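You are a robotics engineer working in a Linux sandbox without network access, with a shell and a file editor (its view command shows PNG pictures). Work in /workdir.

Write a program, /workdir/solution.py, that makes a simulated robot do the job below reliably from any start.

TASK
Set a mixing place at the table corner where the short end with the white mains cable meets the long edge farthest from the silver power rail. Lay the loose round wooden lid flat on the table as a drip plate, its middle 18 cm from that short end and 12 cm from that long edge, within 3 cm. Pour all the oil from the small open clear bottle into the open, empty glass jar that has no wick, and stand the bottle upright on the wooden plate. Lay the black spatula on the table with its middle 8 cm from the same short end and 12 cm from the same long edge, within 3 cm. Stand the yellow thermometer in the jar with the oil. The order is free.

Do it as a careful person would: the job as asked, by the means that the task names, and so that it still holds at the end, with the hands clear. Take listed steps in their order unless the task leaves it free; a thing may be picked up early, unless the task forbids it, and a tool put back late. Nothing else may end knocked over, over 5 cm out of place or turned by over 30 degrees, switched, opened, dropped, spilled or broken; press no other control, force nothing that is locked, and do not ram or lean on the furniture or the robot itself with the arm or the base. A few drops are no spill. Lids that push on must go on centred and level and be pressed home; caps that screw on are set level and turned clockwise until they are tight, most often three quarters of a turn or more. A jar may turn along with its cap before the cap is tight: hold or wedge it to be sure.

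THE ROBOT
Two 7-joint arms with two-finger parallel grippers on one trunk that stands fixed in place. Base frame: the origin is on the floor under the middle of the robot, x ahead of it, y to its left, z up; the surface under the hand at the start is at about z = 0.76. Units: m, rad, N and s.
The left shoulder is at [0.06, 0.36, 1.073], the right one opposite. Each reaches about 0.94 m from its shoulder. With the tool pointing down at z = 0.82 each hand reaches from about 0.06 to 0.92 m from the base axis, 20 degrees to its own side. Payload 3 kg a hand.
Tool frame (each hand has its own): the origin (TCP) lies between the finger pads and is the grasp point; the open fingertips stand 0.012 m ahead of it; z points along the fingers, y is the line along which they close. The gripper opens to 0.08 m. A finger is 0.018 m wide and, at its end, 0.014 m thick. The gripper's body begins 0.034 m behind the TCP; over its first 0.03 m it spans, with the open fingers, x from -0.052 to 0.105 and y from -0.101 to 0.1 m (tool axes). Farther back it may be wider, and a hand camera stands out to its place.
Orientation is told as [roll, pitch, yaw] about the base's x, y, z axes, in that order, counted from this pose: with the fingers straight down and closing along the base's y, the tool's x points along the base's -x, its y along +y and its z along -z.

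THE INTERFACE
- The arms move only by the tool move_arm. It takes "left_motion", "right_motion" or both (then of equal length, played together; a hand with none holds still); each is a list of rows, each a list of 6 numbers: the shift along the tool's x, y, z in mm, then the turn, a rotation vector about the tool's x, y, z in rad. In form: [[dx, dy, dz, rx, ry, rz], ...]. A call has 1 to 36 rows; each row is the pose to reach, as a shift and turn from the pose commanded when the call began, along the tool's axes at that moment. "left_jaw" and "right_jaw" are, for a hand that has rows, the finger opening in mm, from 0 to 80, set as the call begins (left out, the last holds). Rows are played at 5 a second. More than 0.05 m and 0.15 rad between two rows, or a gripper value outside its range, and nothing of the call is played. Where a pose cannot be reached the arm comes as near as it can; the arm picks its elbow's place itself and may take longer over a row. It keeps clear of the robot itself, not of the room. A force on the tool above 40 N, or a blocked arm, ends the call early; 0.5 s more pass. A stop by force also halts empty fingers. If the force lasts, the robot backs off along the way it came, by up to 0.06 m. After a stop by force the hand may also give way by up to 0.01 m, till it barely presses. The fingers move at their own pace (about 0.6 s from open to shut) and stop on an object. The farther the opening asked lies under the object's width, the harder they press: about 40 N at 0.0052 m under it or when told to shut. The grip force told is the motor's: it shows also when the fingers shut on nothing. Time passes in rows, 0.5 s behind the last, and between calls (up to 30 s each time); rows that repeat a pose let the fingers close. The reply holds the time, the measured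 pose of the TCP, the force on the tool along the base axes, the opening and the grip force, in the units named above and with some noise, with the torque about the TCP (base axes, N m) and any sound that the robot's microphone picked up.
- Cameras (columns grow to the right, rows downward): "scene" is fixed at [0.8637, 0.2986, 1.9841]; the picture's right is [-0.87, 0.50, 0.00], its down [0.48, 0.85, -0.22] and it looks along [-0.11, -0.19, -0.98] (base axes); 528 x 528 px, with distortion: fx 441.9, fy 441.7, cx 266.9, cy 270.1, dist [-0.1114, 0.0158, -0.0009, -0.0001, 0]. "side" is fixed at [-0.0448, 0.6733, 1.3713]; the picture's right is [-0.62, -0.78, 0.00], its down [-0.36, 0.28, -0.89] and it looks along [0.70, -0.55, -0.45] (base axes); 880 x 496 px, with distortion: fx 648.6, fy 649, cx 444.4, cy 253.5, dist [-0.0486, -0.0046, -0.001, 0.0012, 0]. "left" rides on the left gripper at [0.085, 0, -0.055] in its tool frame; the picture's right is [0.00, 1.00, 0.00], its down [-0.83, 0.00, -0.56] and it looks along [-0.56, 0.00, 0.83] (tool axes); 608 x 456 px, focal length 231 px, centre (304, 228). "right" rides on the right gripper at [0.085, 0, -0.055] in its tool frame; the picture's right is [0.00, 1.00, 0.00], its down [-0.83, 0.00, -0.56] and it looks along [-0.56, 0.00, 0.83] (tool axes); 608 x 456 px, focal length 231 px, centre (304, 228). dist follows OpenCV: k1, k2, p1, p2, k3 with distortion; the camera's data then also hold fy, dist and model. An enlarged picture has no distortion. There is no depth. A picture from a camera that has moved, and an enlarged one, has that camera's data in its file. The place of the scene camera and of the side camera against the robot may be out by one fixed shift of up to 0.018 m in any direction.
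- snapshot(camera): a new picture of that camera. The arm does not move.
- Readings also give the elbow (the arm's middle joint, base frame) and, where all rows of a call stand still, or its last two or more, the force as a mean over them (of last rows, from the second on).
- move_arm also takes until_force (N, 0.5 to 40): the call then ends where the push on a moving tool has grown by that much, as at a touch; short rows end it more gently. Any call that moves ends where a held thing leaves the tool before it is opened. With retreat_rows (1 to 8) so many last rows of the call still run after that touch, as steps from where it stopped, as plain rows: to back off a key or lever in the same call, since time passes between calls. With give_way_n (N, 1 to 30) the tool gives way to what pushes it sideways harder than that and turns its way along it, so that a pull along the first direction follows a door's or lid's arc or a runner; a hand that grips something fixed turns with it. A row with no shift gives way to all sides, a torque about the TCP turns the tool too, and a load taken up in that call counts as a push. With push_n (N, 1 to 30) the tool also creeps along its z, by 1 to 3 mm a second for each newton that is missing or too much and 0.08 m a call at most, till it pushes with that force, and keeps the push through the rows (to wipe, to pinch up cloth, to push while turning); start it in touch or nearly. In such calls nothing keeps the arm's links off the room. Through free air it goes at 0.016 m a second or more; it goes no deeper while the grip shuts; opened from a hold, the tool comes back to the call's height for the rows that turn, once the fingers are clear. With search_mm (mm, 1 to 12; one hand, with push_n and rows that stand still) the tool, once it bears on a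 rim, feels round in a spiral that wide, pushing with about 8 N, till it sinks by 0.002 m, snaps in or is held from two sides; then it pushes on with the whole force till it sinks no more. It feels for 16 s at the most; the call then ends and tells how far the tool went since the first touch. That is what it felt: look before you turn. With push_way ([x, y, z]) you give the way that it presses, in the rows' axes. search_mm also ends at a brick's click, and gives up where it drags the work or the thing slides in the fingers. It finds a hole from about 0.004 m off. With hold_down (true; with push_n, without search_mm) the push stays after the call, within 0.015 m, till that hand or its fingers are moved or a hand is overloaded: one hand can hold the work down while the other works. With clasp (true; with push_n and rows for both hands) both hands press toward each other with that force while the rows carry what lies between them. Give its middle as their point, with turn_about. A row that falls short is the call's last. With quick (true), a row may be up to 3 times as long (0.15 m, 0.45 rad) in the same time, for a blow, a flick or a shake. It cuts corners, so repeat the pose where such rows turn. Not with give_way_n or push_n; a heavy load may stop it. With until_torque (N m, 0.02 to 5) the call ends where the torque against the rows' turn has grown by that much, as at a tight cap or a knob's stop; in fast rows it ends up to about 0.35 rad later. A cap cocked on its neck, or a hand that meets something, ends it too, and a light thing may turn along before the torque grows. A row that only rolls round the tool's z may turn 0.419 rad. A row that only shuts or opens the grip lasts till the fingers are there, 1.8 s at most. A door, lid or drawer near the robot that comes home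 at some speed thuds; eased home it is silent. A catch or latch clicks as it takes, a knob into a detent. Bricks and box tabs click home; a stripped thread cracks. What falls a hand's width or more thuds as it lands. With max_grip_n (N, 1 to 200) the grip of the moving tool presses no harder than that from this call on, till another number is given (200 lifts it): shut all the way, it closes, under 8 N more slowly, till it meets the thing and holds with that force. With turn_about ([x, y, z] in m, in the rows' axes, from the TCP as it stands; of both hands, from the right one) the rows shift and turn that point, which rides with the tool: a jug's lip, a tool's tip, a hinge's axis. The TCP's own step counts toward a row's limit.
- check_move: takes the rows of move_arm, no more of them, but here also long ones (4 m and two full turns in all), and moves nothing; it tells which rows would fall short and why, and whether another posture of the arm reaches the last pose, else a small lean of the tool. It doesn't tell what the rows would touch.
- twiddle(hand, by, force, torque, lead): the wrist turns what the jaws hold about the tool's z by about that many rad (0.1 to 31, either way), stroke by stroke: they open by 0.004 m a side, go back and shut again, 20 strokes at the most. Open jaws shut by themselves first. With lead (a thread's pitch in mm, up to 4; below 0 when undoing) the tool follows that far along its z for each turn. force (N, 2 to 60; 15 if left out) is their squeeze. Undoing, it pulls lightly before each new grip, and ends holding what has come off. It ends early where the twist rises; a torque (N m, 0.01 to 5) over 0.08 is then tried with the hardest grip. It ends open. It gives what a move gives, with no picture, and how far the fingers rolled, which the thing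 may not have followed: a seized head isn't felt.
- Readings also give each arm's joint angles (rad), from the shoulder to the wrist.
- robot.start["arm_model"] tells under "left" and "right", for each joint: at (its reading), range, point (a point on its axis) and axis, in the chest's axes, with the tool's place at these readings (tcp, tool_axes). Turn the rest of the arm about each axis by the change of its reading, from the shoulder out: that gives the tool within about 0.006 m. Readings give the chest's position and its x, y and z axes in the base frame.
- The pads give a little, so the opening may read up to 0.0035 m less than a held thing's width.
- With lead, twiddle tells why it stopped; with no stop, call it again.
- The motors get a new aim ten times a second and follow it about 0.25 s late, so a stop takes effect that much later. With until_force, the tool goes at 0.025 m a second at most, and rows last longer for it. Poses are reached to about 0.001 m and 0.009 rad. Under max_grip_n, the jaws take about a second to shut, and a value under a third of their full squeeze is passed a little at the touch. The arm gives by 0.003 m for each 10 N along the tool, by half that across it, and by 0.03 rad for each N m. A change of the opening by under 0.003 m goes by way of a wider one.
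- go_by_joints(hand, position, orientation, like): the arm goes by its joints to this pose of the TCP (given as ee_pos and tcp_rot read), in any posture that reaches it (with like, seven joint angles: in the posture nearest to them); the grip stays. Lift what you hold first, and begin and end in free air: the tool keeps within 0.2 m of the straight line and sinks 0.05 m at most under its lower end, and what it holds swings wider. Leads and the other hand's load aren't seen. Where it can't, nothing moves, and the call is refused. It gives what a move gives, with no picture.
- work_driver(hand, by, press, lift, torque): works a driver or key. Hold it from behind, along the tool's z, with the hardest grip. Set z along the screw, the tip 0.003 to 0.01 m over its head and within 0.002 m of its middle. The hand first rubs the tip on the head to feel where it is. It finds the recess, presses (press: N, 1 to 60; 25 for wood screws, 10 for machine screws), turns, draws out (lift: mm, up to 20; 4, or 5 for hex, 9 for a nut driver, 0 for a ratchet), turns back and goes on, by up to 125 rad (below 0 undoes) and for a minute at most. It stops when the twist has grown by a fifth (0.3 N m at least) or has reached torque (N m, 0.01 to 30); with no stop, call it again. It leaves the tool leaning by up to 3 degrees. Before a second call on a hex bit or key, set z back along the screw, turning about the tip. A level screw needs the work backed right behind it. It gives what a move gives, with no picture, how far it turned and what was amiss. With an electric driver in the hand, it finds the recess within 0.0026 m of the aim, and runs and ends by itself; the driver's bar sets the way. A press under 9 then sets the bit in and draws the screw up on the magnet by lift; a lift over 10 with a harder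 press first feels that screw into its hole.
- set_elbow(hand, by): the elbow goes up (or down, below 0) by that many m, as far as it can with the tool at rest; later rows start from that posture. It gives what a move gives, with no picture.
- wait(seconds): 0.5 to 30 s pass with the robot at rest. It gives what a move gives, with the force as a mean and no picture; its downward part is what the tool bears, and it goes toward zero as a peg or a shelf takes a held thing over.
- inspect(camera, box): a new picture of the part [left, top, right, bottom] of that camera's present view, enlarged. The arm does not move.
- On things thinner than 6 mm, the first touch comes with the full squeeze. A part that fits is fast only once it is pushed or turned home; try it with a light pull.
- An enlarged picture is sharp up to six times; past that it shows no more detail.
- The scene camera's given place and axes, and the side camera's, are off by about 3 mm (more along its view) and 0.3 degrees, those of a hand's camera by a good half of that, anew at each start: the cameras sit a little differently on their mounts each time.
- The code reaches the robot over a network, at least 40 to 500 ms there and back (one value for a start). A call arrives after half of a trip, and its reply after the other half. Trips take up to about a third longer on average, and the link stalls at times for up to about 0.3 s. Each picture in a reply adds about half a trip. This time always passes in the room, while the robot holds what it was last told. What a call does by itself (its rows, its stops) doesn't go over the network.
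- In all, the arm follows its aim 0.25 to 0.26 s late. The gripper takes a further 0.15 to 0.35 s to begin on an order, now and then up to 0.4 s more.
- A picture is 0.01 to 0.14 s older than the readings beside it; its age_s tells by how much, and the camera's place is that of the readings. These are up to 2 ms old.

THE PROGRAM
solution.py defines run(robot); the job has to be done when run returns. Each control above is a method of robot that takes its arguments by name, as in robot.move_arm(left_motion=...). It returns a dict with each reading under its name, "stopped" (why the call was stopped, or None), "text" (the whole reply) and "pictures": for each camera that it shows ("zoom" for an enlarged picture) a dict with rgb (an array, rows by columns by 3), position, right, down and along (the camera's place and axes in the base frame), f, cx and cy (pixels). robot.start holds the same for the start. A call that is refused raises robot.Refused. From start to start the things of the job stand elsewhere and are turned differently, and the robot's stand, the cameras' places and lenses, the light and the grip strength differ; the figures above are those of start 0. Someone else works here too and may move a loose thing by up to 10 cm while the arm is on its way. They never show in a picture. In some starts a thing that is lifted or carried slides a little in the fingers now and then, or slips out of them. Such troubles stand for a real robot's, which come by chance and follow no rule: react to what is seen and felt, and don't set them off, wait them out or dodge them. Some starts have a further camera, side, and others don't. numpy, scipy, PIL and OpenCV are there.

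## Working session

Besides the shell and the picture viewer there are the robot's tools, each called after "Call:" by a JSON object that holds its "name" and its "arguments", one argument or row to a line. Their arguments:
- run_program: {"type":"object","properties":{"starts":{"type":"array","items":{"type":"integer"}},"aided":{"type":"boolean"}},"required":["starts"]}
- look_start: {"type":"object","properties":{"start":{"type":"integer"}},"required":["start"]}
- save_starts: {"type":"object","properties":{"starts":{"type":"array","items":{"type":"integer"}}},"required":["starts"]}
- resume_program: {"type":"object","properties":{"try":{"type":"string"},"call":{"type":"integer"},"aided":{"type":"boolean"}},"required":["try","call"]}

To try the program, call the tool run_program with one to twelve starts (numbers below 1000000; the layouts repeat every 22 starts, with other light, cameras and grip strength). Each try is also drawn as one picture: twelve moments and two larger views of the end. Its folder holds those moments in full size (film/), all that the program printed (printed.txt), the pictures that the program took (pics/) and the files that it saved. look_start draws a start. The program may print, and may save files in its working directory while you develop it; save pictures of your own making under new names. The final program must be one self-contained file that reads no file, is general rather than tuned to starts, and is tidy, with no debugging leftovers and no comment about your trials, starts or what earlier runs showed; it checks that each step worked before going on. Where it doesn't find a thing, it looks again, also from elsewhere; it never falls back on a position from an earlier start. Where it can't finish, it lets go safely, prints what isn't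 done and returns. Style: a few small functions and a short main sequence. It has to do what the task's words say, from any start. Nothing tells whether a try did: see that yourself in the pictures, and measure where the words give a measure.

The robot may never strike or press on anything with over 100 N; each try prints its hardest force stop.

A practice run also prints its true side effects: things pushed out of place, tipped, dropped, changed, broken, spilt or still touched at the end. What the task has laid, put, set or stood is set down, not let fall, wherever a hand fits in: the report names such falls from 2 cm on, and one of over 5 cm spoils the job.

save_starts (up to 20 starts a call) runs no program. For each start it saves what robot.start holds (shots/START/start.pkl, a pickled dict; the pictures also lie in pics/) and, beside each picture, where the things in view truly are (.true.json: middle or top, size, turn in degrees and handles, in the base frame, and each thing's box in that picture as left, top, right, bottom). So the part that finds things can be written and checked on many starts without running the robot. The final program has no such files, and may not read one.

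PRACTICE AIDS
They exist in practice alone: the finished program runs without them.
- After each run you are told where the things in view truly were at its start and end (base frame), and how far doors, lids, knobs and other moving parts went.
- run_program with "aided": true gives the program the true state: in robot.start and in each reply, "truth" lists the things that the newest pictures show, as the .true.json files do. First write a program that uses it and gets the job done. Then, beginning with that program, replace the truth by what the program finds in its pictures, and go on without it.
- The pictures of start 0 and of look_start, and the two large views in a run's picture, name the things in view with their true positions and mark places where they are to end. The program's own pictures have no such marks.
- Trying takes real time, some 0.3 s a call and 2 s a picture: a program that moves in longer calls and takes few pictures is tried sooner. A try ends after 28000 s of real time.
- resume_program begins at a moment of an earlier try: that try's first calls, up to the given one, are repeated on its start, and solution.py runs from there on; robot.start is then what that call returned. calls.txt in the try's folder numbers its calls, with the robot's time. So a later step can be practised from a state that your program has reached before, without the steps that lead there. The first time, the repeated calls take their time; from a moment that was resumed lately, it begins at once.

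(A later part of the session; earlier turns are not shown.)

```bash
cd /workdir; cat build.sh; wc -l src/*; cat src/a_head.py src/b_motion.py
```

```text
#!/bin/bash
cd /workdir; cat src/a_head.py src/b_motion.py src/c1_pic.py src/c2_things.py src/d_bench.py src/e_job.py > scratch/core.py
if [ "$1" = dev ]; then cat scratch/core.py src/z_dev.py > solution.py; else cp scratch/core.py solution.py; fi
python3 -m py_compile solution.py; wc -l solution.py
   25 src/a_head.py
  265 src/b_motion.py
  162 src/c1_pic.py
  187 src/c2_things.py
  168 src/d_bench.py
  235 src/d_job0.py
  267 src/d_job1.py
  331 src/e_job.py
   51 src/spy.py
   70 src/z_dev.py
   13 src/zz_drop.py
 1774 total
"""Set a mixing place: drip plate, spatula, oil poured into the jar, thermometer stood in it.

A pose is (x, y, z, yaw, pitch) of the tool in the base frame. The fingers always close level;
with a positive pitch they lean towards the side of the hand camera.
A place is (x, y, z, angle) of a thing's foot. A hold is the tool's pose in the axes of the thing.
"""
import itertools
from typing import Callable, NamedTuple

import cv2
import numpy as np
from scipy.spatial.transform import Rotation

TABLE = 0.76
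SAFE = TABLE + 0.27
HANDS = ("left", "right")
DOWN = np.diag([-1.0, 1.0, -1.0])
UP = np.array([0.0, 0.0, 1.0, 0.0, 0.0])
deg = np.radians


class Trouble(Exception):
    """A step did not work as planned."""


# ---------------------------------------------------------------- geometry

def rotation(pose):
    """Tool axes (as columns) of one pose or an array of poses."""
    pose = np.asarray(pose, float)
    angles = pose[..., [4, 3]].reshape(-1, 2)
    return (Rotation.from_euler("yz", angles).as_matrix() @ DOWN).reshape(*pose.shape[:-1], 3, 3)


def heading(angle):
    return np.stack([np.cos(angle), np.sin(angle), np.zeros_like(angle)], -1)


def tool_pose(point, yaw, pitch, in_tool=(0, 0, 0)):
    """The pose that brings the tool-frame point `in_tool` to `point`."""
    pose = np.array([*point, yaw, pitch], float)
    pose[:3] -= rotation(pose) @ np.asarray(in_tool, float)
    return pose


def backed(pose, distance):
    """The pose drawn back along the fingers."""
    return tool_pose(pose[:3], pose[3], pose[4], (0, 0, distance))


def raised(pose, z):
    return pose + UP * max(0.0, z - pose[2])


def to_tool(pose, points):
    return (np.asarray(points) - pose[:3]) @ rotation(pose)


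def from_tool(pose, points):
    """Tool-frame points in the base frame, for one pose or an array of poses."""
    return points @ rotation(pose).swapaxes(-1, -2) + pose[..., None, :3]


def placed(points, places):
    """A thing's own points in the base frame, for one place or an array of places."""
    places = np.asarray(places, float)
    places = places.reshape(*places.shape[:-1], *[1] * (points.ndim - 1), 4)
    flat = (points[..., 0] + 1j * points[..., 1]) * np.exp(1j * places[..., 3])
    return np.stack([flat.real + places[..., 0], flat.imag + places[..., 1], points[..., 2] + places[..., 2]], -1)


def posed(hold, place):
    """The pose of the tool when it holds a thing at this place."""
    return np.array([*placed(hold[:3], place), hold[3] + place[3], hold[4]])


def apart(a, b):
    return np.hypot(a[..., 0] - b[..., 0], a[..., 1] - b[..., 1])


def wrapped(angle):
    return np.angle(np.exp(1j * angle))


def difference(a, b):
    """How much two places differ, a turn counted as the way that a point 5 cm out goes."""
    return apart(a, b) + 0.05 * abs(wrapped(a[3] - b[3]))


def sweep(keys, step, turn):
    """Poses along straight lines through the key poses (last axis but one)."""
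    keys = np.asarray(keys, float)
    poses = []
    for k in range(1, keys.shape[-2]):
        start, change = keys[..., k - 1, :], keys[..., k, :] - keys[..., k - 1, :]
        count = int(np.ceil(max(np.linalg.norm(change[..., :3], axis=-1).max() / step,
                                np.linalg.norm(change[..., 3:], axis=-1).max() / turn, 1)))
        poses += [start + change * i / count for i in range(1, count + 1)]
    return np.stack(poses, -2)


def box_grid(low, high, spacing):
    return np.array(list(itertools.product(*(np.linspace(a, b, int(np.ceil((b - a) / spacing)) + 1) for a, b in zip(low, high)))))


def box_points(low, high):
    """Points on the faces of a box."""
    grid = box_grid(low, high, 0.025)
    return grid[(np.isclose(grid, low) | np.isclose(grid, high)).any(1)]


CAMERA_OUTLINE = ((0.045, -0.078), (0.06, -0.072), (0.076, -0.057), (0.094, -0.046), (0.111, -0.068), (0.092, -0.08))
BODY = np.vstack([box_points((-0.021, -0.101, -0.060), (0.021, 0.101, -0.035)),
                  box_points((-0.029, -0.101, -0.105), (0.029, 0.101, -0.080)),
                  box_points((-0.052, -0.017, -0.082), (-0.030, 0.017, -0.044)),
                  box_points((0.020, -0.080, -0.140), (0.068, 0.080, -0.115)),
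                  [(x, y, z) for x, z in CAMERA_OUTLINE for y in (-0.013, 0, 0.013)]])
WRIST_RADII = np.array([0.058, 0.058, 0.048, 0.06, 0.046, 0.046, 0.05])


def finger_points(gap):
    finger = np.vstack([box_points((-0.009, gap / 2, -0.007), (0.009, gap / 2 + 0.014, 0.012)),
                        box_points((-0.010, gap / 2 + 0.01, -0.034), (0.010, gap / 2 + 0.026, -0.02))])
    return np.vstack([finger, finger * [1, -1, 1]])


def clearance(points, obstacles):
    """Distance of each point from the nearest upright cylinder (x, y, radius, top)."""
    nearest = np.full(points.shape[:-1], np.inf)
    for x, y, radius, top in obstacles:
        beside = np.hypot(points[..., 0] - x, points[..., 1] - y) - radius
        above = points[..., 2] - top
        both = (beside > 0) & (above > 0)
        nearest = np.minimum(nearest, np.where(both, np.hypot(beside, above), np.maximum(beside, above)))
    return nearest


# ---------------------------------------------------------------- arms

class Arm:
    """One arm: its model for planning and the calls that move it."""

    def __init__(self, robot, name, readings):
        self.robot, self.name, self.readings = robot, name, readings
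        model = robot.start["arm_model"][name]
        chest = np.array(robot.start["chest position"])
        self.side = 1 if name == "left" else -1
        self.zero, self.limits = np.array(model["at"]), np.array(model["range"])
        self.points, self.axes = np.array(model["point"]) + chest, np.array(model["axis"])
        self.tcp, self.tool_axes = np.array(model["tcp"]) + chest, np.array(model["tool_axes"]).T
        self.take_up_aim(0.0)
        self.first_pose = self.pose

    def read(self, what):
        return np.array(self.readings[f"{self.name}_{what}"])

    def take_up_aim(self, yaw_near):
        """Take the measured pose for the commanded one, as the robot does at a stop."""
        _, pitch, yaw = turn = self.read("tcp_rot")
        self.aim = np.array([*self.read("ee_pos"), yaw_near + wrapped(yaw - yaw_near), pitch])
        self.aim_axes = Rotation.from_euler("xyz", turn).as_matrix() @ DOWN

    @property
    def pose(self):
        return np.array([*self.read("ee_pos"), *self.aim[3:]])

    @property
    def holding(self):
        return self.read("grip_force") > 5 and self.read("finger_gap") > 0.004

    def yaws(self, point):
        """The tool yaws over `point` that the last joint allows."""
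        bearing = np.arctan2(*(point[:2] - self.points[0, :2])[::-1])
        return bearing - self.side * deg(np.arange(-135, 226, 15))

    def kinematics(self, joints):
        """Joint points, joint axes, TCP and tool axes for an array of postures."""
        turn, shift = np.eye(3)[None], np.zeros((len(joints), 3))
        points, axes = [], []
        for point, axis, angle in zip(self.points, self.axes, (joints - self.zero).T):
            points.append(turn @ point + shift)
            turn = turn @ Rotation.from_rotvec(np.outer(angle, axis)).as_matrix()
            shift = points[-1] - turn @ point
            axes.append(turn @ axis)
        return np.stack(points, 1), np.stack(axes, 1), turn @ self.tcp + shift, turn @ self.tool_axes

    def step_to(self, goals, joints):
        """Postures for poses near the given ones, the room left in their joints and the parts of their wrists."""
        goal_axes = rotation(goals)
        for _ in range(4):
            points, axes, tcp, tool = self.kinematics(joints)
            twist = Rotation.from_matrix(goal_axes @ tool.transpose(0, 2, 1)).as_rotvec()
            miss = np.hstack([goals[:, :3] - tcp, 0.3 * twist])
            jacobian = np.concatenate([np.cross(axes, tcp[:, None] - points), 0.3 * axes], 2)
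            inverse = jacobian @ np.linalg.inv(jacobian.transpose(0, 2, 1) @ jacobian + 2e-4 * np.eye(6))
            drift = -0.05 * joints * [0, 0, 1, 0, 0, 0, 0]
            rest = miss - np.einsum("nji,nj->ni", jacobian, drift)
            joints = joints + np.clip(drift + np.einsum("nji,ni->nj", inverse, rest), -0.4, 0.4)
            joints = np.clip(joints, *self.limits.T)
        room = np.minimum(joints - self.limits[:, 0], self.limits[:, 1] - joints).min(1)
        bent = np.minimum(joints[:, 3] - 0.45, joints[:, 5] + 0.05)
        room = np.where(np.linalg.norm(miss, axis=1) < 0.004, np.minimum(room, bent), -1)
        wrist, forearm, bulge = points[:, 5], points[:, 3] - points[:, 5], -self.side * 0.075 * axes[:, 5]
        parts = [wrist, wrist + bulge, wrist + bulge + 0.25 * forearm, wrist + 0.5 * forearm,
                 *(tcp - back * tool[:, :, 2] for back in (0.14, 0.19, 0.24))]
        return joints, room, np.stack(parts, 1)

    def judge(self, routes, joints, obstacles, gap, load=None):
        """How cramped each route of key poses is, and its last posture; infinite if blocked or out of reach.

        The load, as points in the tool's axes, is checked over the first five key poses.
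        """
        paths = np.concatenate([routes[:, :1], sweep(routes, 0.045, 0.25)], 1)
        joints, alive = np.tile(joints, (len(paths), 1)), np.arange(len(paths))
        room, wrists = np.zeros(paths.shape[:2]), np.zeros((*paths.shape[:2], len(WRIST_RADII), 3))
        for k in range(paths.shape[1]):
            if len(alive):
                joints[alive], room[alive, k], wrists[alive, k] = self.step_to(paths[alive, k], joints[alive])
                alive = alive[room[alive, k] > np.minimum(0.06, room[alive, 0] - 0.02)]
        cost, loaded = np.full(len(routes), np.inf), 1 + sweep(routes[:, :5], 0.045, 0.25).shape[1]
        for i in alive:
            body = from_tool(paths[i], BODY)
            free = np.min([clearance(body, obstacles).min(1), body[..., 2].min(1) - TABLE + 0.005,
                           clearance(from_tool(paths[i], finger_points(gap)), obstacles).min(1) + 0.004,
                           (np.minimum(clearance(wrists[i], obstacles), wrists[i, ..., 2] - TABLE) - WRIST_RADII).min(1)], 0)
            if load is not None:
                free[:loaded] = np.minimum(free[:loaded], clearance(from_tool(paths[i, :loaded], load), obstacles).min(1))
            if free.min() > min(0.004, free[0] - 0.002):
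                cost[i] = 10 * max(0, 1 - free.min() / 0.03) ** 2 + 8 * max(0, 1 - room[i].min() / 0.5) ** 2
        travel = np.abs(np.diff(routes, axis=1))
        return cost + 0.2 * travel[..., 3].sum(1) + np.hypot(travel[..., 0], travel[..., 1]).sum(1), joints

    def rows(self, poses):
        """The poses as shifts and turns from the commanded pose, in the tool's axes."""
        shifts = (poses[:, :3] - self.aim[:3]) @ self.aim_axes * 1000
        return np.hstack([shifts, Rotation.from_matrix(self.aim_axes.T @ rotation(poses)).as_rotvec()]).tolist()

    def reaches(self, route):
        """Whether the robot itself finds the whole route within reach."""
        rows = self.rows(sweep([self.aim, *route], 1.0, 1.0))
        return "fall short" not in self.robot.check_move(**{self.name + "_motion": rows})["text"]

    def move(self, route, step=0.035, turn=0.12, jaw=None, **options):
        """Go through the key poses. Returns why the robot stopped early, or None."""
        poses = sweep([self.aim, *route, route[-1]], step, turn)
        if jaw is not None:
            options[self.name + "_jaw"] = 1000 * jaw
        for part in np.array_split(poses, int(np.ceil(len(poses) / min(36, 3.0 / turn)))):
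            reply = self.robot.move_arm(**{self.name + "_motion": self.rows(part)}, **options)
            self.readings.update(reply)
            turned = Rotation.from_matrix(DOWN @ rotation(part).swapaxes(1, 2)) * Rotation.from_euler("xyz", self.read("tcp_rot"))
            misses = np.linalg.norm(part[:, :3] - self.read("ee_pos"), axis=1) + 0.2 * turned.magnitude()
            if reply["stopped"] or misses[-1] > 0.018:
                self.take_up_aim(part[misses.argmin(), 3])
                return reply["stopped"] or "out of reach"
            self.aim, self.aim_axes = part[-1].copy(), rotation(part[-1])
        return None

    def go(self, route, **options):
        """Go through the key poses in free air; raises Trouble unless the last one is reached."""
        stopped = self.move(route, **options)
        if stopped:
            raise Trouble(f"the {self.name} hand did not get there: {stopped}")

    def swing_to(self, pose):
        """Go to a pose high above the table by the joints, into a posture like the first one."""
        self.move([raised(self.aim, SAFE + 0.12)])
        self.readings.update(self.robot.go_by_joints(
            hand=self.name, position=pose[:3].tolist(), orientation=[0.0, pose[4], pose[3]], like=self.zero.tolist()))
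        self.aim, self.aim_axes = pose.copy(), rotation(pose)

    def settle(self, pose, step=0.005):
        """Go to a pose, and let later moves make up for what it is missed by."""
        self.go([pose], step=step)
        self.aim[:3] = self.read("ee_pos")

    def grip(self, gap, force=200):
        """Set the fingers and return the opening that they reach."""
        self.readings.update(self.robot.move_arm(**{
            self.name + "_motion": [[0] * 6] * 7, self.name + "_jaw": 1000 * gap, "max_grip_n": force}))
        return float(self.read("finger_gap"))

    def withdraw(self, gap):
        """Open the fingers, ease them off what they held and rise."""
        self.grip(gap)
        self.move([backed(self.aim, 0.021)], step=0.003)
        away = backed(self.aim, 0.04)
        self.move([away, raised(away, SAFE)], step=0.02)
```

```bash
cd /workdir; cat src/e_job.py
```

```text
# ---------------------------------------------------------------- planning

LIFTS = ((0.036, 0), (0.036, 0.12), (0.036, -0.12), (0.06, 0), (0.11, 0), (0.14, 0), (0.2, 0))
LANDING = 0.022
BOTTLE_LIP = np.array([-0.0205, 0, 0.091])
POUR = ((0, -0.07, 0.045), (30, -0.035, 0.04), (55, -0.012, 0.028), (70, -0.01, 0.018), (90, -0.008, 0.014),
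        (110, -0.004, 0.014), (128, 0, 0.014))
STAND = ((25, 0, 0.135), (25, 0, 0.085), (25, 0.013, 0.035), (40.5, 0.032, 0.017))


def pinch(x, y, z, yaw, pitch):
    """A hold at this height, or higher if the fingertips would touch the table."""
    return np.array([x, y, max(z, 0.004 + 0.012 * np.cos(pitch) + 0.009 * abs(np.sin(pitch))), yaw, pitch])


class Handling(NamedTuple):
    """How a thing is gripped and carried: holds with penalties, openings, points that must stay clear, way per row."""
    holds: list
    opening: float
    width: tuple
    force: float
    bulk: np.ndarray
    pace: float = 0.018


HANDLING = {
    "lid": Handling([(pinch(0, 0, 0.018, 0, deg(t)), abs(t) / 8) for t in (0, -15, 15)],
                    0.08, (0.066, 0.077), 25, ring(37, -5, 12)[:, 0]),
    "spatula": Handling([(pinch(x, y, 0, yaw, deg(t)), abs(t) / 15 + 25 * abs(x - 0.012)) for yaw in (0, np.pi)
                         for x, y in ((0.015, -0.0035), (-0.01, -0.0053), (-0.03, -0.0063)) for t in (0, -15, 15, -30, 30)],
                        0.036, (0.006, 0.018), 200, strokes(SPATULA_EDGE, -8, 20)[:, 0]),
    "bottle": Handling([(tool_pose((0, 0, 0.074), 0, deg(t), (0, 0, 0.002)), abs(t - 62) / 10) for t in (52, 62, 72)],
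                       0.07, (0.033, 0.044), 200,
                       np.vstack([ring(r, z, 12)[:, 0] for r, z in ((24.5, 0), (24.5, 23), (24.5, 46), (20.5, 91))]), 0.007),
    "thermometer": Handling([(pinch(0, 0, 0.018, yaw, deg(t)), abs(t) / 30) for yaw in (0, np.pi) for t in (0, 8, 16, 24, -8, -16)],
                            0.066, (0.021, 0.049), 200, strokes([(0, 0), (165, 0)], -10, 8, False)[:, 0]),
}


def turned(arm, name, hold, place, either_way=False):
    """The place with each angle at which the arm may hold the thing there."""
    yaws = arm.yaws(place)
    if KINDS[name].long:
        lined_up = hold[3] + place[3] + np.pi * np.arange(-4, 5, 1 if either_way else 2)
        yaws = lined_up[np.abs(lined_up - yaws.mean()) < np.pi]
    return [np.array([*place[:3], yaw - hold[3]]) for yaw in yaws]


def carries(bench, hold, start, onward, penalty=0.0, height_cost=20):
    """Routes that carry a thing to the poses `onward`, each with a penalty; low ones over the table come cheap."""
    aside = heading(np.arctan2(*(onward[0] - start)[1::-1]) + np.pi / 2)
    for lift, detour in LIFTS:
        up, over = raised(start, TABLE + hold[2] + lift), raised(onward[0], TABLE + hold[2] + lift)
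        between = up + (over - up) * [0.5, 0.5, 0, 0.5, 0] + [*(detour * aside), 0, 0]
        yield [start, up, between, over, *onward], penalty + height_cost * lift + 3 * sum(not bench.on_table(p) for p in (between, over))


def to_rest(bench, arm, name, hold, start, goal=None):
    """Routes that set a thing down: at its goal, or at the given place."""
    if goal is None:
        goal = bench.places["lid"] + ON_PLATE if name == "bottle" else bench.at(*GOALS[name])
    for skew in deg([0, -20, 20, -35, 35] if name == "spatula" else [0]):
        for place in turned(arm, name, hold, goal + [0, 0, 0, skew], name == "spatula"):
            end = posed(hold, place)
            yield from carries(bench, hold, start, [end + UP * LANDING, end, backed(end, 0.06)], 6 * abs(skew))


def to_pour(bench, arm, name, hold, start):
    """Routes that tip the bottle over the jar (by tilt, lip beyond its middle, lip above its rim) and back."""
    mouth, lip = bench.places["jar"][:3] + [0, 0, KINDS["jar"].height], to_tool(hold, BOTTLE_LIP)
    for yaw, higher in itertools.product(arm.yaws(mouth), (0, 0.01)):
        poses = [tool_pose(mouth - beyond * heading(yaw) + [0, 0, above + higher], yaw, hold[4] - deg(tilt), lip)
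                 for tilt, beyond, above in POUR]
        yield from carries(bench, hold, start, poses + poses[-3::-2], 150 * higher, height_cost=80)


def to_stand(bench, arm, name, hold, start):
    """Routes that lean the thermometer into the jar (by lean, tip beyond its middle, tip's height)."""
    jar, tip, way = bench.places["jar"][:3], to_tool(hold, PROBE_TIP), np.sign(np.cos(hold[3]))
    for yaw in arm.yaws(jar):
        poses = [tool_pose(jar + way * beyond * heading(yaw) + [0, 0, z], yaw, hold[4] + way * deg(90 - lean), tip)
                 for lean, beyond, z in STAND]
        yield from carries(bench, hold, start, poses + [backed(poses[-1], 0.06)])


def ranked(bench, arm, name, hold, options, joints):
    """The free ones among the routes for a held thing as (cost, route, last posture), best first."""
    routes, penalties = map(np.array, zip(*options))
    obstacles = bench.obstacles(name, "lid") if name == "bottle" else bench.obstacles(name)
    costs, ends = arm.judge(routes, joints, obstacles, HANDLING[name].opening, to_tool(hold, HANDLING[name].bulk))
    return [(costs[i] + penalties[i], routes[i], ends[i]) for i in np.argsort(costs + penalties) if np.isfinite(costs[i])]


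def plan_carry(bench, leg, **goal):
    """The best route of this kind for the thing in the hand."""
    arm, name, hold = bench.held
    for _, route, _ in ranked(bench, arm, name, hold, leg(bench, arm, name, hold, arm.aim, **goal), arm.read("joint angles"))[:12]:
        if arm.reaches(route[1:]):
            return route[1:]
    raise Trouble(f"no free way to carry the {name}")


def approach(arm, grasp):
    near = backed(grasp, 0.06)
    return np.array([arm.aim, raised(arm.aim, SAFE), raised(near, SAFE), near, grasp])


def plan_grasp(bench, name, legs):
    """The arm, hold and angle for a grasp from which all the legs that follow are free."""
    grasps, plans = [], []
    for arm in bench.arms:
        holds = [(hold, penalty, place) for hold, penalty in HANDLING[name].holds
                 for place in turned(arm, name, hold, bench.places[name])]
        routes = np.array([approach(arm, posed(hold, place)) for hold, _, place in holds])
        costs, ends = arm.judge(routes, arm.read("joint angles"), bench.obstacles(name), HANDLING[name].opening)
        grasps += [(cost + penalty, arm, hold, place[3], route, joints)
                   for cost, (hold, penalty, place), route, joints in zip(costs, holds, routes, ends) if np.isfinite(cost)]
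    for cost, arm, hold, angle, route, joints in sorted(grasps, key=lambda grasp: grasp[0])[:50]:
        pose = route[-1]
        for leg in legs:
            ways = ranked(bench, arm, name, hold, leg(bench, arm, name, hold, pose), joints)
            if not ways:
                break
            cost, pose, joints = cost + ways[0][0], ways[0][1][-1], ways[0][2]
        else:
            plans.append((cost, arm, hold, angle, route))
            if len(plans) == 10:
                break
    for _, arm, hold, angle, route in sorted(plans, key=lambda plan: plan[0]):
        if arm.reaches(route[1:]):
            return arm, hold, angle
    raise Trouble(f"no free way to grasp the {name}")


# ---------------------------------------------------------------- handling

def close_in(bench, arm, name, hold, angle):
    """Bring the hand near a thing in stages, looking at each; the grasp, or None if the thing is not as planned."""
    planned = bench.places[name]
    grasp = posed(hold, [*planned[:3], angle])
    arm.go([raised(arm.aim, SAFE)], jaw=HANDLING[name].opening)
    for distance, height, step, reach in ((0.06, SAFE, 0.035, 0.125), (0.06, TABLE, 0.025, 0.035), (0.035, TABLE, 0.005, 0.02)):
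        arm.settle(raised(backed(grasp, distance), height), step)
        seen = bench.recheck(name, [arm.name], reach)
        place = bench.places[name]
        turn = wrapped(place[3] - planned[3])
        if not seen or apart(place, planned) > 0.012 or abs(turn) > deg(10):
            return None
        grasp = posed(hold, [*place[:3], angle + turn])
    return grasp


def reach_for(bench, name, legs):
    """Bring a hand close to a thing, planning anew whenever its camera shows the thing elsewhere."""
    for _ in range(5):
        arm, hold, angle = plan_grasp(bench, name, legs)
        bench.park(bench.other(arm))
        grasp = close_in(bench, arm, name, hold, angle)
        if grasp is not None:
            return arm, hold, grasp
        arm.go([raised(arm.aim, SAFE)])
        if not bench.recheck(name, [arm.name]):
            raise Trouble(f"the {name} is not where it was")
    raise Trouble(f"the {name} does not stay where it is seen")


def pick(bench, name, legs):
    """Grasp a thing and check that it is between the fingers."""
    handling = HANDLING[name]
    arm, hold, grasp = reach_for(bench, name, legs)
    arm.move([grasp], step=0.003, until_force=3)
    if np.linalg.norm(arm.aim[:3] - grasp[:3]) > 0.006:
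        raise Trouble(f"the fingers met something on the way to the {name}")
    if not handling.width[0] < arm.grip(0, handling.force) < handling.width[1]:
        raise Trouble(f"the fingers did not close on the {name}")
    bench.held = arm, name, hold + UP * (arm.pose[2] - grasp[2])
    bench.set_down.discard(name)
    return arm


def check_hold(bench):
    """Make sure that the thing is still in the hand, and see how it sits there."""
    arm, name, hold = bench.held
    if not arm.holding:
        raise Trouble(f"the {name} has slipped out")
    if name in HELD_OUTLINES:
        seen, fit = find_hold(bench.zoom(arm.name, arm.pose - UP * 0.03, 0.07, 0.06), arm.pose, name, hold)
        slide = (seen - hold) * [1, 0, name == "thermometer", 0, 0]
        if fit > 0.7 and np.linalg.norm(slide) > 0.005:
            bench.held = arm, name, hold + slide


def bring(bench, leg, target=None, **goal):
    """Carry the held thing to the start of a leg, looking after it and the target; returns the poses from there."""
    arm, name, _ = bench.held
    cameras = ["scene", bench.other(arm).name]
    for other in {"jar", "bottle", target} & set(bench.places) - {name}:
        bench.recheck(other, ["scene"])
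    for looks in range(5):
        route = plan_carry(bench, leg, **goal)
        there = looks and np.abs(route[:4] - arm.aim).max() < 0.025
        pace = HANDLING[name].pace
        arm.go(route[:4], step=pace, turn=5 * pace)
        if there:
            return route[3:]
        check_hold(bench)
        if not target:
            return route[3:]
        if leg is not to_pour:
            bench.recheck(target, cameras)
        elif not bench.recheck(target, [arm.name, *cameras]):
            raise Trouble(f"the {target} is not where it was")
    raise Trouble(f"the {target} does not stay where it is seen")


def set_down(bench, poses):
    """Lower the held thing until it bears on what is under it, and let go."""
    arm, name, hold = bench.held
    arm.settle(poses[0])
    arm.move([poses[1] - UP * {"bottle": 0.02, "lid": 0.003}.get(name, 0)], step=0.0015, until_force=3)
    angle = poses[1][3] - hold[3]
    bench.held, bench.places[name] = None, np.array([*(poses[1][:3] - placed(hold[:3], [0, 0, 0, angle])), angle * KINDS[name].long])
    bench.set_down.add(name)
    arm.withdraw(HANDLING[name].opening)
    bench.search(name, arm.name, bench.places[name], 0.04)


def lay(bench, name):
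    pick(bench, name, [to_rest])
    set_down(bench, bring(bench, to_rest))


def oil_tint(bench):
    """How yellow the inside of the held bottle looks."""
    arm, _, hold = bench.held
    inside = from_tool(arm.pose, to_tool(hold, np.vstack([ring(radius, 60, 16)[:, 0] for radius in (4, 8, 12)])))
    colours = bench.zoom(arm.name, arm.pose - UP * 0.03, 0.07, 0.06).colours(inside)
    return np.median(colours[:, 1] - colours[:, 2])


def pour(bench):
    """Tip the held bottle over the jar, right it again and see that the oil is gone; a second tipping leaves none."""
    arm, poses = bench.held[0], bring(bench, to_pour, "jar")
    tint = oil_tint(bench)
    try:
        arm.go(poses[1:3], step=0.015, turn=0.08)
        if not bench.recheck("jar", [arm.name, "scene", bench.other(arm).name], 0.01):
            poses = poses + UP * 0.06
            raise Trouble("the jar is not where it was")
        arm.go(poses[3:5], step=0.01, turn=0.025)
        arm.go(poses[5:7], step=0.01, turn=0.04)
        bench.robot.wait(seconds=10)
        bench.tippings += 1
    finally:
        arm.move([pose for pose in poses[7:] if pose[4] > arm.aim[4]] or poses[:1], step=0.015, turn=0.08)
    check_hold(bench)
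    bench.poured = oil_tint(bench) < tint - 0.02 or bench.tippings > 1


def empty_and_stand(bench, name):
    pick(bench, name, [to_rest] if bench.poured else [to_pour, to_rest])
    while not bench.poured:
        pour(bench)
    set_down(bench, bring(bench, to_rest, "lid"))


def lean_in_jar(bench, name):
    """Lower the thermometer's tip to the jar's floor, lean it on the rim and let go."""
    arm = pick(bench, name, [to_stand])
    poses = bring(bench, to_stand, "jar")
    leaning = (arm.move([poses[3] + UP * higher], step=0.002, turn=0.015, until_force=3) for higher in (0, 0.003, 0.006))
    if arm.move(poses[1:3], step=0.004, until_force=2) or all(leaning):
        arm.go([pose for pose in poses[2::-1] if pose[2] > arm.aim[2]], step=0.01)
        raise Trouble("the probe met something on its way into the jar")
    arm.move([arm.aim - UP * 0.005], step=0.001, until_force=1.5)
    bench.held = None
    bench.set_down.add(name)
    arm.withdraw(HANDLING[name].opening)


def let_go(bench, name):
    """After a trouble: put back what is still held, open the hand and lift it clear."""
    if bench.held and bench.held[0].holding:
        arm, _, hold = bench.held
        try:
            set_down(bench, bring(bench, to_rest, goal=bench.places[name]))
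        except Trouble:
            arm.move([arm.aim + UP * (TABLE + hold[2] - arm.aim[2])], step=0.003, until_force=3)
    bench.held = None
    for arm in bench.arms:
        if arm.aim[2] < SAFE - 0.01:
            arm.withdraw(HANDLING[name].opening)


# ---------------------------------------------------------------- the job

STEPS = {"lid": lay, "spatula": lay, "bottle": empty_and_stand, "thermometer": lean_in_jar}
NEEDS = {"bottle": {"jar", "lid"}, "thermometer": {"jar"}}
MOST_TRIES = 5


def next_step(bench, tries):
    """The thing to deal with next: in the usual order, but those that gave less trouble first."""
    undone = bench.undone()
    ready = [name for name in undone if {name, *NEEDS.get(name, ())} <= set(bench.places) and tries[name] < MOST_TRIES
             and not (name == "lid" and bench.bottle_offset() < 0.05)
             and not (name == "bottle" and "lid" in undone and bench.bottle_offset() >= 0.05)
             and not (name == "thermometer" and not bench.poured)]
    return min(ready, key=lambda name: tries[name] + 2 * (name == "thermometer"), default=None)


def attempt(bench, name):
    try:
        STEPS[name](bench, name)
    except Trouble as trouble:
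        print(f"The {name} has to wait: {trouble}.")
        let_go(bench, name)


def run(robot):
    bench, tries = Bench(robot), dict.fromkeys(STEPS, 0)
    try:
        bench.survey()
        while name := next_step(bench, tries):
            tries[name] += 1
            attempt(bench, name)
            bench.survey()
    except (Trouble, robot.Refused) as trouble:
        print(f"Stopped: {trouble}.")
    undone = bench.undone()
    print(f"Not done: {', '.join(undone)}." if undone else "The mixing place is set.")
```

```bash
cd /workdir; cat src/c1_pic.py src/c2_things.py
```

```text
# ---------------------------------------------------------------- pictures

class Picture:
    """A camera picture, in logarithmic colour with the camera's cast taken out."""

    def __init__(self, data, shift=0.0):
        self.data, self.position = data, np.array(data["position"]) + shift
        self.axes = np.array([data["right"], data["down"], data["along"]]).T
        self.size = np.array(data["rgb"].shape[1::-1])
        colour = np.log(data["rgb"].astype(np.float32) + 12)
        self.colour = colour - np.median(colour - colour.mean(2, keepdims=True), axis=(0, 1))
        self.edge_maps = {}

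    def pixels(self, points):
        """Where points in the base frame lie in the picture, as complex numbers column + 1j * row."""
        seen = (points - self.position) @ self.axes
        flat = (seen[..., 0] + 1j * seen[..., 1]) / np.maximum(seen[..., 2], 1e-3)
        if "dist" in self.data:
            square = np.minimum(np.abs(flat) ** 2, 1.5)
            flat = flat * (1 + self.data["dist"][0] * square + self.data["dist"][1] * square ** 2)
        return self.data["f"] * flat + complex(self.data["cx"] - 0.5, self.data["cy"] - 0.5)

    def shows(self, points):
        at = self.pixels(points)
        return (at.real > 1) & (at.imag > 1) & (at.real < self.size[0] - 2) & (at.imag < self.size[1] - 2)

    def colours(self, points):
        return sample(self.colour, self.pixels(points))

    def edge_map(self, blur):
        """Per pixel a complex number: twice the angle of the gradient, and how much it stands out."""
        if not self.edge_maps:
            slope = slopes(cv2.GaussianBlur(self.colour, (0, 0), 0.8))
            square = (slope ** 2).sum(2)
            self.edge_maps[0] = np.dstack([square.real, square.imag, (np.abs(slope) ** 2).sum(2)])
        if blur not in self.edge_maps:
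            raw = self.edge_maps[0]
            near, wide = cv2.GaussianBlur(raw, (0, 0), blur), cv2.GaussianBlur(raw[..., 2], (0, 0), 2 * blur + 1)
            level = 0.7 * near[..., 2] + 0.3 * wide + 2 * np.median(raw[..., 2]) + 1e-6
            self.edge_maps[blur] = (near[..., :2] / level[..., None]).astype(np.float32)
        return self.edge_maps[blur]

    def edge_fit(self, strokes, slack):
        """How well the strokes (..., n, 2, 3) lie along edges, give or take `slack` metres."""
        ends = self.pixels(strokes)
        distance = np.linalg.norm(strokes.reshape(-1, 3)[::97].mean(0) - self.position)
        blur = float(np.clip(np.round(0.5 * slack * self.data["f"] / distance, 1), 0.7, 25))
        edges = sample(self.edge_map(blur), ends.mean(-1))
        direction = (ends[..., 1] - ends[..., 0]) ** 2
        fits = -(edges[..., 0] * direction.real + edges[..., 1] * direction.imag) / (np.abs(direction) + 1e-9)
        return fits.mean(-1) / np.maximum((edges[..., 0] != 0).mean(-1), 0.7)


def sample(image, at):
    """The image's values at complex pixel places; zero outside."""
    flat = np.resize(at.astype(np.complex64), (at.size // 1000 + 1, 1000))
    values = cv2.remap(image, flat.view(np.float32).reshape(*flat.shape, 2), None, cv2.INTER_LINEAR)
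    return values.reshape(flat.size, -1)[:at.size].reshape(*at.shape, -1)


def slopes(image):
    """The gradient of an image as complex numbers."""
    return (cv2.Sobel(image, cv2.CV_32F, 1, 0) + 1j * cv2.Sobel(image, cv2.CV_32F, 0, 1)) / 8


def table_grid(middle, angle, reach, cell):
    """A square of points at table height; its columns run along `angle`."""
    steps = np.arange(-reach, reach + cell / 2, cell)
    return (np.array([*middle[:2], TABLE]) + steps[None, :, None] * heading(angle)
            + steps[:, None, None] * heading(angle + np.pi / 2))


def hand_camera_shift(picture, pose, gap):
    """The correction of a hand camera's place, along its right, that makes the fingers mirror images."""
    finger = np.array(list(itertools.product([0.009], gap / 2 + np.arange(-0.002, 0.02, 0.0004),
                                             np.arange(-0.022, 0.014, 0.0004))))

    def edges(points):
        return sample(picture.edge_map(0.7), picture.pixels(from_tool(pose, points)))

    return max(np.arange(-0.005, 0.005, 0.0001), key=lambda shift: np.sum(
        edges(finger - [0, shift, 0]) * edges(finger * [1, -1, 1] - [0, shift, 0]) * [1, -1]))


def scene_camera_shift(scene, hand_pictures):
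    """The correction of the scene camera's place that makes the table top match the hands' views."""
    def flat_edges(picture, points):
        slope = slopes(cv2.GaussianBlur(picture.colours(points).mean(2), (0, 0), 1.2))
        inside = cv2.erode(picture.shows(points).astype(np.uint8), np.ones((9, 9)))
        edges = inside * slope ** 2 / (np.abs(slope) ** 2 + 0.05 ** 2)
        return np.dstack([edges.real, edges.imag]).astype(np.float32)

    cell, margin, found = 0.002, 18, []
    grid = table_grid([0.62, 0], 0.0, 0.4, cell)
    from_hands = sum(flat_edges(picture, grid) for picture in hand_pictures)[margin:-margin, margin:-margin]
    for rise in np.arange(-0.024, 0.025, 0.004):
        fit = cv2.matchTemplate(flat_edges(scene, grid - [0, 0, rise]), from_hands, cv2.TM_CCORR_NORMED)
        _, best, _, (column, row) = cv2.minMaxLoc(fit)
        found.append((best, (margin - column) * cell, (margin - row) * cell, rise))
    best, *shift = max(found)
    return np.array(shift) if best > 0.3 else np.zeros(3)


# ---------------------------------------------------------------- the table

def cloth_mask(picture, grid):
    """The table's black cloth in a view from above, and where the picture shows the room at all."""
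    grey = picture.colours(grid).mean(2)
    valid = picture.shows(grid) & ((grid[..., 0] > 0.2) | (np.abs(grid[..., 1]) > 0.55))
    dark = valid & (grey < np.percentile(grey[valid], 12) + 0.45)
    dark = cv2.morphologyEx(dark.astype(np.uint8), cv2.MORPH_CLOSE, np.ones((5, 5)))
    _, labels, stats, _ = cv2.connectedComponentsWithStats(dark)
    return grey, labels == 1 + stats[1:, cv2.CC_STAT_AREA].argmax(), valid


def first_edge(cloth, valid):
    """Rows and columns along the topmost straight edge of the cloth; None if it is out of view."""
    columns = np.flatnonzero(cloth.any(0))
    rows = cloth.argmax(0)[columns]
    seen = valid[np.maximum(rows - 4, 0), columns]
    support = np.convolve(np.bincount(rows[seen], minlength=len(cloth)), np.ones(3), "same")
    if support.max() < 55:
        return None
    top = np.argmax(support >= 55)
    on_edge = seen & (np.abs(rows - top - support[top:top + 5].argmax()) <= 3)
    return rows[on_edge] - 1, columns[on_edge]


def find_corner(picture):
    """The corner of the mixing place, and the directions away from its short end and its long edge."""
    cell = 0.004
    grey, cloth, valid = cloth_mask(picture, table_grid([0.8, 0], 0.0, 1.3, cell))
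    slope = slopes(cv2.GaussianBlur(cloth.astype(np.float32), (0, 0), 3))
    angle = np.angle(np.sum(slope ** 4 * cv2.erode(valid.astype(np.uint8), np.ones((21, 21))))) / 4
    grid = table_grid([0.8, 0], angle, 1.3, cell)
    grey, cloth, valid = cloth_mask(picture, grid)
    bright = (valid & ~cloth).astype(np.float32)
    thin_and_white = cv2.morphologyEx(grey, cv2.MORPH_TOPHAT, np.ones((7, 7))) > 0.7
    corners = []
    for flip, turns in itertools.product((1, -1), range(4)):
        points, on_cloth, in_view, light, white = (
            np.rot90(layer, turns)[::flip] for layer in (grid, cloth, valid, bright, thin_and_white))
        long_edge, short_end = first_edge(on_cloth, in_view), first_edge(on_cloth.T, in_view.T)
        if long_edge is None or short_end is None:
            continue
        top, left = int(np.median(long_edge[0])), int(np.median(short_end[0]))
        band, flank = cv2.blur(light, (170, 11)), cv2.blur(on_cloth.astype(np.float32), (170, 7))
        rail = (band * np.roll(flank, 20, 0) * np.roll(flank, -20, 0)).max(1)
        row = rail.argmax()
        cable = white[max(row - 15, 0):row + 15, left + 5:left + 45].any(0).mean()
        farthest = row - top > np.flatnonzero(on_cloth.any(1)).max() - row or row - top > 120
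        corners.append((farthest * rail[row] * cable, points[long_edge], points[short_end[::-1]], points[top + 50, left + 50]))
    if not corners or max(c[0] for c in corners) < 0.15:
        return None
    _, long_edge, short_end, inside = max(corners, key=lambda c: c[0])
    spread = np.vstack([long_edge - long_edge.mean(0), np.cross(short_end - short_end.mean(0), [0, 0, 1])])
    along = np.linalg.svd(spread, full_matrices=False)[2][0]
    across = np.cross(along, [0, 0, 1])
    corner = along * np.median(short_end @ along) + across * np.median(long_edge @ across) + [0, 0, TABLE]
    return corner, along * np.sign((inside - corner) @ along), across * np.sign((inside - corner) @ across)


# ---------------------------------------------------------------- the things

def strokes(corners, z, count, closed=True):
    """Short strokes spread evenly along a polygon at height z, all given in mm."""
    corners = np.array([*corners, corners[0]] if closed else corners, float)
    run = np.append(0, np.cumsum(np.linalg.norm(np.diff(corners, axis=0), axis=1)))
    at = (np.arange(count)[:, None] + 0.5) * run[-1] / count + [-0.5, 0.5]
    return np.stack([np.interp(at, run, corners[:, 0]), np.interp(at, run, corners[:, 1]), np.full(at.shape, z)], -1) / 1000


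def ring(radius, z, count, span=180):
    """Strokes along a circle, to `span` degrees on both sides of the x axis."""
    return strokes(radius * heading(deg(np.linspace(-span, span, 181)))[:, :2], z, count, False)


def flanks(radius, heights):
    """Strokes along both sides of an upright cylinder that is seen from its x side."""
    return np.vstack([strokes([(-1, y), (1, y)], z, 1, False) for z in heights for y in (-radius, radius)])


def rounded_box(x0, x1, half, bevel):
    side = [(x0, half - bevel), (x0 + 0.3 * bevel, half - 0.3 * bevel), (x0 + bevel, half),
            (x1 - bevel, half), (x1 - 0.3 * bevel, half - 0.3 * bevel), (x1, half - bevel)]
    return side + [(x, -y) for x, y in side[::-1]]


def probe(y, z):
    """Strokes along both sides of the thermometer's probe."""
    return np.vstack([strokes([(20, y + side), (150, y + side)], z, 10, False) for side in (1.8, -1.8)])


def ramp(value, low, high):
    return np.clip((value - low) / (high - low), 0, 1)


def is_wood(colours):
    """Warm in colour, or too overexposed to tell."""
    return np.maximum(ramp(np.median(colours[..., 0] - colours[..., 2], -1), 0.1, 0.2),
                      0.75 * ramp(np.median(colours.mean(-1), -1), 5.35, 5.45))


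def is_yellow(colours):
    return ramp(np.median(colours[..., 1] - colours[..., 2], -1), 0.25, 0.55)


def is_black(colours):
    return ramp(np.median(colours.mean(-1), -1), 4.8, 4.4)


def is_pale(colours):
    return ramp(np.percentile(colours.mean(-1), 25, -1), 4.3, 4.7)


def is_clear(colours):
    """Given three rings of colours (mouth, round it, body): nothing reddish, and no bright cap on the mouth."""
    mouth, around, body = np.split(colours, 3, -2)
    reddish = np.maximum(*(np.median(part[..., 0] - part[..., 1], -1) for part in (mouth, body)))
    return ramp(reddish, 0.08, 0.04) * ramp(mouth.mean(-1).min(-1) - around.mean(-1).min(-1), 1.0, 0.6)


def is_any_colour(colours):
    return np.ones(colours.shape[:-2])


class Kind(NamedTuple):
    """What a thing looks like, in its own axes with the origin under it."""
    radius: float
    height: float
    outline: np.ndarray
    spots: np.ndarray
    colour_test: Callable
    least_fit: float
    long: bool = False

    @property
    def extent(self):
        return np.hypot(self.outline[..., 0], self.outline[..., 1]).max()


SPATULA_EDGE = ((-103, -7), (-100, -2), (-93, 0), (-50, -0.5), (0, 0.5), (38, 4.5), (53, 16), (65, 19), (80, 19), (95, 16),
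                (102, 9), (103.5, -18), (80, -19.5), (55, -19), (38, -9.5), (25, -7.5), (0, -10), (-45, -13.5), (-90, -14.5),
                (-99, -12))
PROBE_TIP = np.array([0.154, 0, 0.006])
KINDS = {
    "lid": Kind(0.037, 0.018, np.vstack([ring(36.5, 18, 36), ring(36.5, 9, 10, 80)]), ring(30, 18, 8)[:, 0], is_wood, 0.6),
    "jar": Kind(0.036, 0.079, np.vstack([ring(35, 78.5, 36), ring(35, 2, 14, 85), flanks(35.5, range(15, 70, 12))]),
                np.vstack([ring(28, 79, 10), ring(44, 79, 10), ring(28, 40, 10)])[:, 0], is_clear, 0.62),
    "bottle": Kind(0.0245, 0.091, np.vstack([ring(20, 86, 24), ring(17, 78, 14), ring(24, 2, 14, 85),
                                             flanks(24.5, range(10, 50, 9))]),
                   np.vstack([ring(11, 91, 8), ring(30, 91, 8), ring(19, 45, 8)])[:, 0], is_clear, 0.6),
    "spatula": Kind(0.0, 0.012, np.vstack([strokes(SPATULA_EDGE, 6, 36), strokes(SPATULA_EDGE[5:15], 4, 16, False)]),
                    strokes([(-80, -7), (0, -5), (90, 0)], 6, 7, False)[:, 0], is_black, 0.68, True),
    "thermometer": Kind(0.028, 0.028, np.vstack([
        strokes(rounded_box(-14.5, 14.5, 22.5, 10), 25, 16), strokes(rounded_box(-11.5, 3.5, 13, 1), 28, 10),
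        strokes(rounded_box(5, 12, 16.5, 2), 28, 8), probe(0, 7)]),
        np.array([(x, y, 0.027) for x in (-0.006, 0.0) for y in (-0.018, 0.018)]), is_yellow, 0.5, True),
    "melter": Kind(0.075, 0.187, ring(58, 175, 36), ring(46, 184, 12)[:, 0], is_pale, 0.65),
    "closed jar": Kind(0.038, 0.092, ring(35.5, 88, 36), ring(28, 88, 12)[:, 0], is_pale, 0.65),
}


def tumbled(half_width, bevel, height, probe_y, probe_z):
    """The thermometer when it does not lie face up: the outline of its head as seen from over the probe."""
    head = strokes(rounded_box(-14.5, 14.5, half_width, bevel), height / 2, 20)
    outline = np.vstack([head - head[..., :1] * [0, 0, height / 50], probe(probe_y, probe_z)])
    return KINDS["thermometer"]._replace(outline=outline, spots=ring(7, height / 2, 6)[:, 0])


FACE_DOWN_OR_ON_EDGE = (tumbled(22.5, 10, 28, 0, 20), tumbled(13, 3, 48, 8, 14), tumbled(13, 3, 48, -8, 14))
HELD_OUTLINES = {"bottle": ((1, ring(20.2, 88, 36)), (0.4, ring(16.4, 88, 36)), (-0.7, ring(23, 88, 36))),
                 "thermometer": ((1, KINDS["thermometer"].outline - [0, 0, 0.002]),)}


def climb(score, guesses, steps, slack):
    """Improve the best guesses in ever smaller steps; returns them and their scores, best first."""
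    moves = np.array(list(itertools.product(*[(0, -step, step) if step else (0,) for step in steps])))
    values = np.concatenate([score(part, slack) for part in np.array_split(guesses, len(guesses) // 4000 + 1)])
    guesses, keep = guesses[np.argsort(-values)], 240
    while slack > 0.0004:
        moves, slack, guesses, keep = moves / 2, slack / 2, guesses[:keep], max(keep // 2, 12)
        for _ in range(2):
            trials = guesses[:, None] + moves
            values = score(trials, max(slack, 0.001))
            guesses, first = np.unique(trials[np.arange(len(trials)), values.argmax(1)].round(6), axis=0, return_index=True)
            values = values.max(1)[first]
        order = np.argsort(-values)
        guesses, values = guesses[order], values[order]
    return guesses, values


def kind_at(name, place):
    """What a thing looks like at this place; on the plate, the bottle takes its colour and stands out less."""
    return KINDS[name]._replace(colour_test=is_any_colour, least_fit=0.52) if place[2] > TABLE + 0.01 else KINDS[name]


def match(picture, kind, middle, reach):
    """The places within `reach` of `middle` that look like this kind and how well they fit, best first."""
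    def colour_fit(places):
        return kind.colour_test(picture.colours(placed(kind.spots, places)))

    def score(places, slack):
        if not kind.long:
            places = places.copy()
            places[..., 3] = np.arctan2(picture.position[1] - places[..., 1], picture.position[0] - places[..., 0])
        return picture.edge_fit(placed(kind.outline, places), slack) * colour_fit(places)

    cell, turn = (0.007, deg(7.5)) if kind.long else (0.004, 0.0)
    spots = table_grid(middle, 0.0, reach, cell).reshape(-1, 3) + [0, 0, middle[2] - TABLE]
    spots = spots[apart(spots, middle) <= reach]
    angles = np.arange(-np.pi, np.pi, turn) if turn else [0.0]
    guesses = np.column_stack([np.repeat(spots, len(angles), 0), np.tile(angles, len(spots))])
    guesses = guesses[colour_fit(guesses) > 0.3]
    if not len(guesses):
        return []
    rise = 0.003 if np.linalg.norm(picture.position - middle[:3]) < 0.25 and not kind.long else 0
    found = []
    for place, fit in zip(*climb(score, guesses, [cell, cell, rise, turn], cell)):
        if all(apart(place, other) > 0.02 for other, _ in found):
            found.append((np.array([*place[:2], middle[2], place[3]]), fit))
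    return found


def find(picture, name, middle, reach):
    """The likely places of a thing and their fits; a thermometer may have tumbled."""
    def best_fit(found):
        return found[0][1] if found else 0

    found = match(picture, kind_at(name, middle), middle, reach)
    if name == "thermometer" and best_fit(found) < 0.65:
        return max([found] + [match(picture, kind, middle, reach) for kind in FACE_DOWN_OR_ON_EDGE], key=best_fit)
    return found


def find_hold(picture, pose, name, hold):
    """The hold on a thing as the hand camera shows it, and how well it fits."""
    def score(holds, slack):
        def fit(outline):
            in_tool = (outline.reshape(-1, 3) - holds[..., None, :3]) @ rotation(holds)
            return picture.edge_fit(from_tool(pose, in_tool).reshape(*holds.shape[:-1], -1, 2, 3), slack)
        return sum(weight * fit(outline) for weight, outline in HELD_OUTLINES[name])

    shifts = np.arange(-0.021, 0.022, 0.003)
    guesses = hold + np.array(list(itertools.product(shifts, [0], shifts, [0], [0])))
    holds, fits = climb(score, guesses, [0.003, 0.002, 0.003, deg(2) * KINDS[name].long, 0], 0.003)
    return holds[0], fits[0]
```

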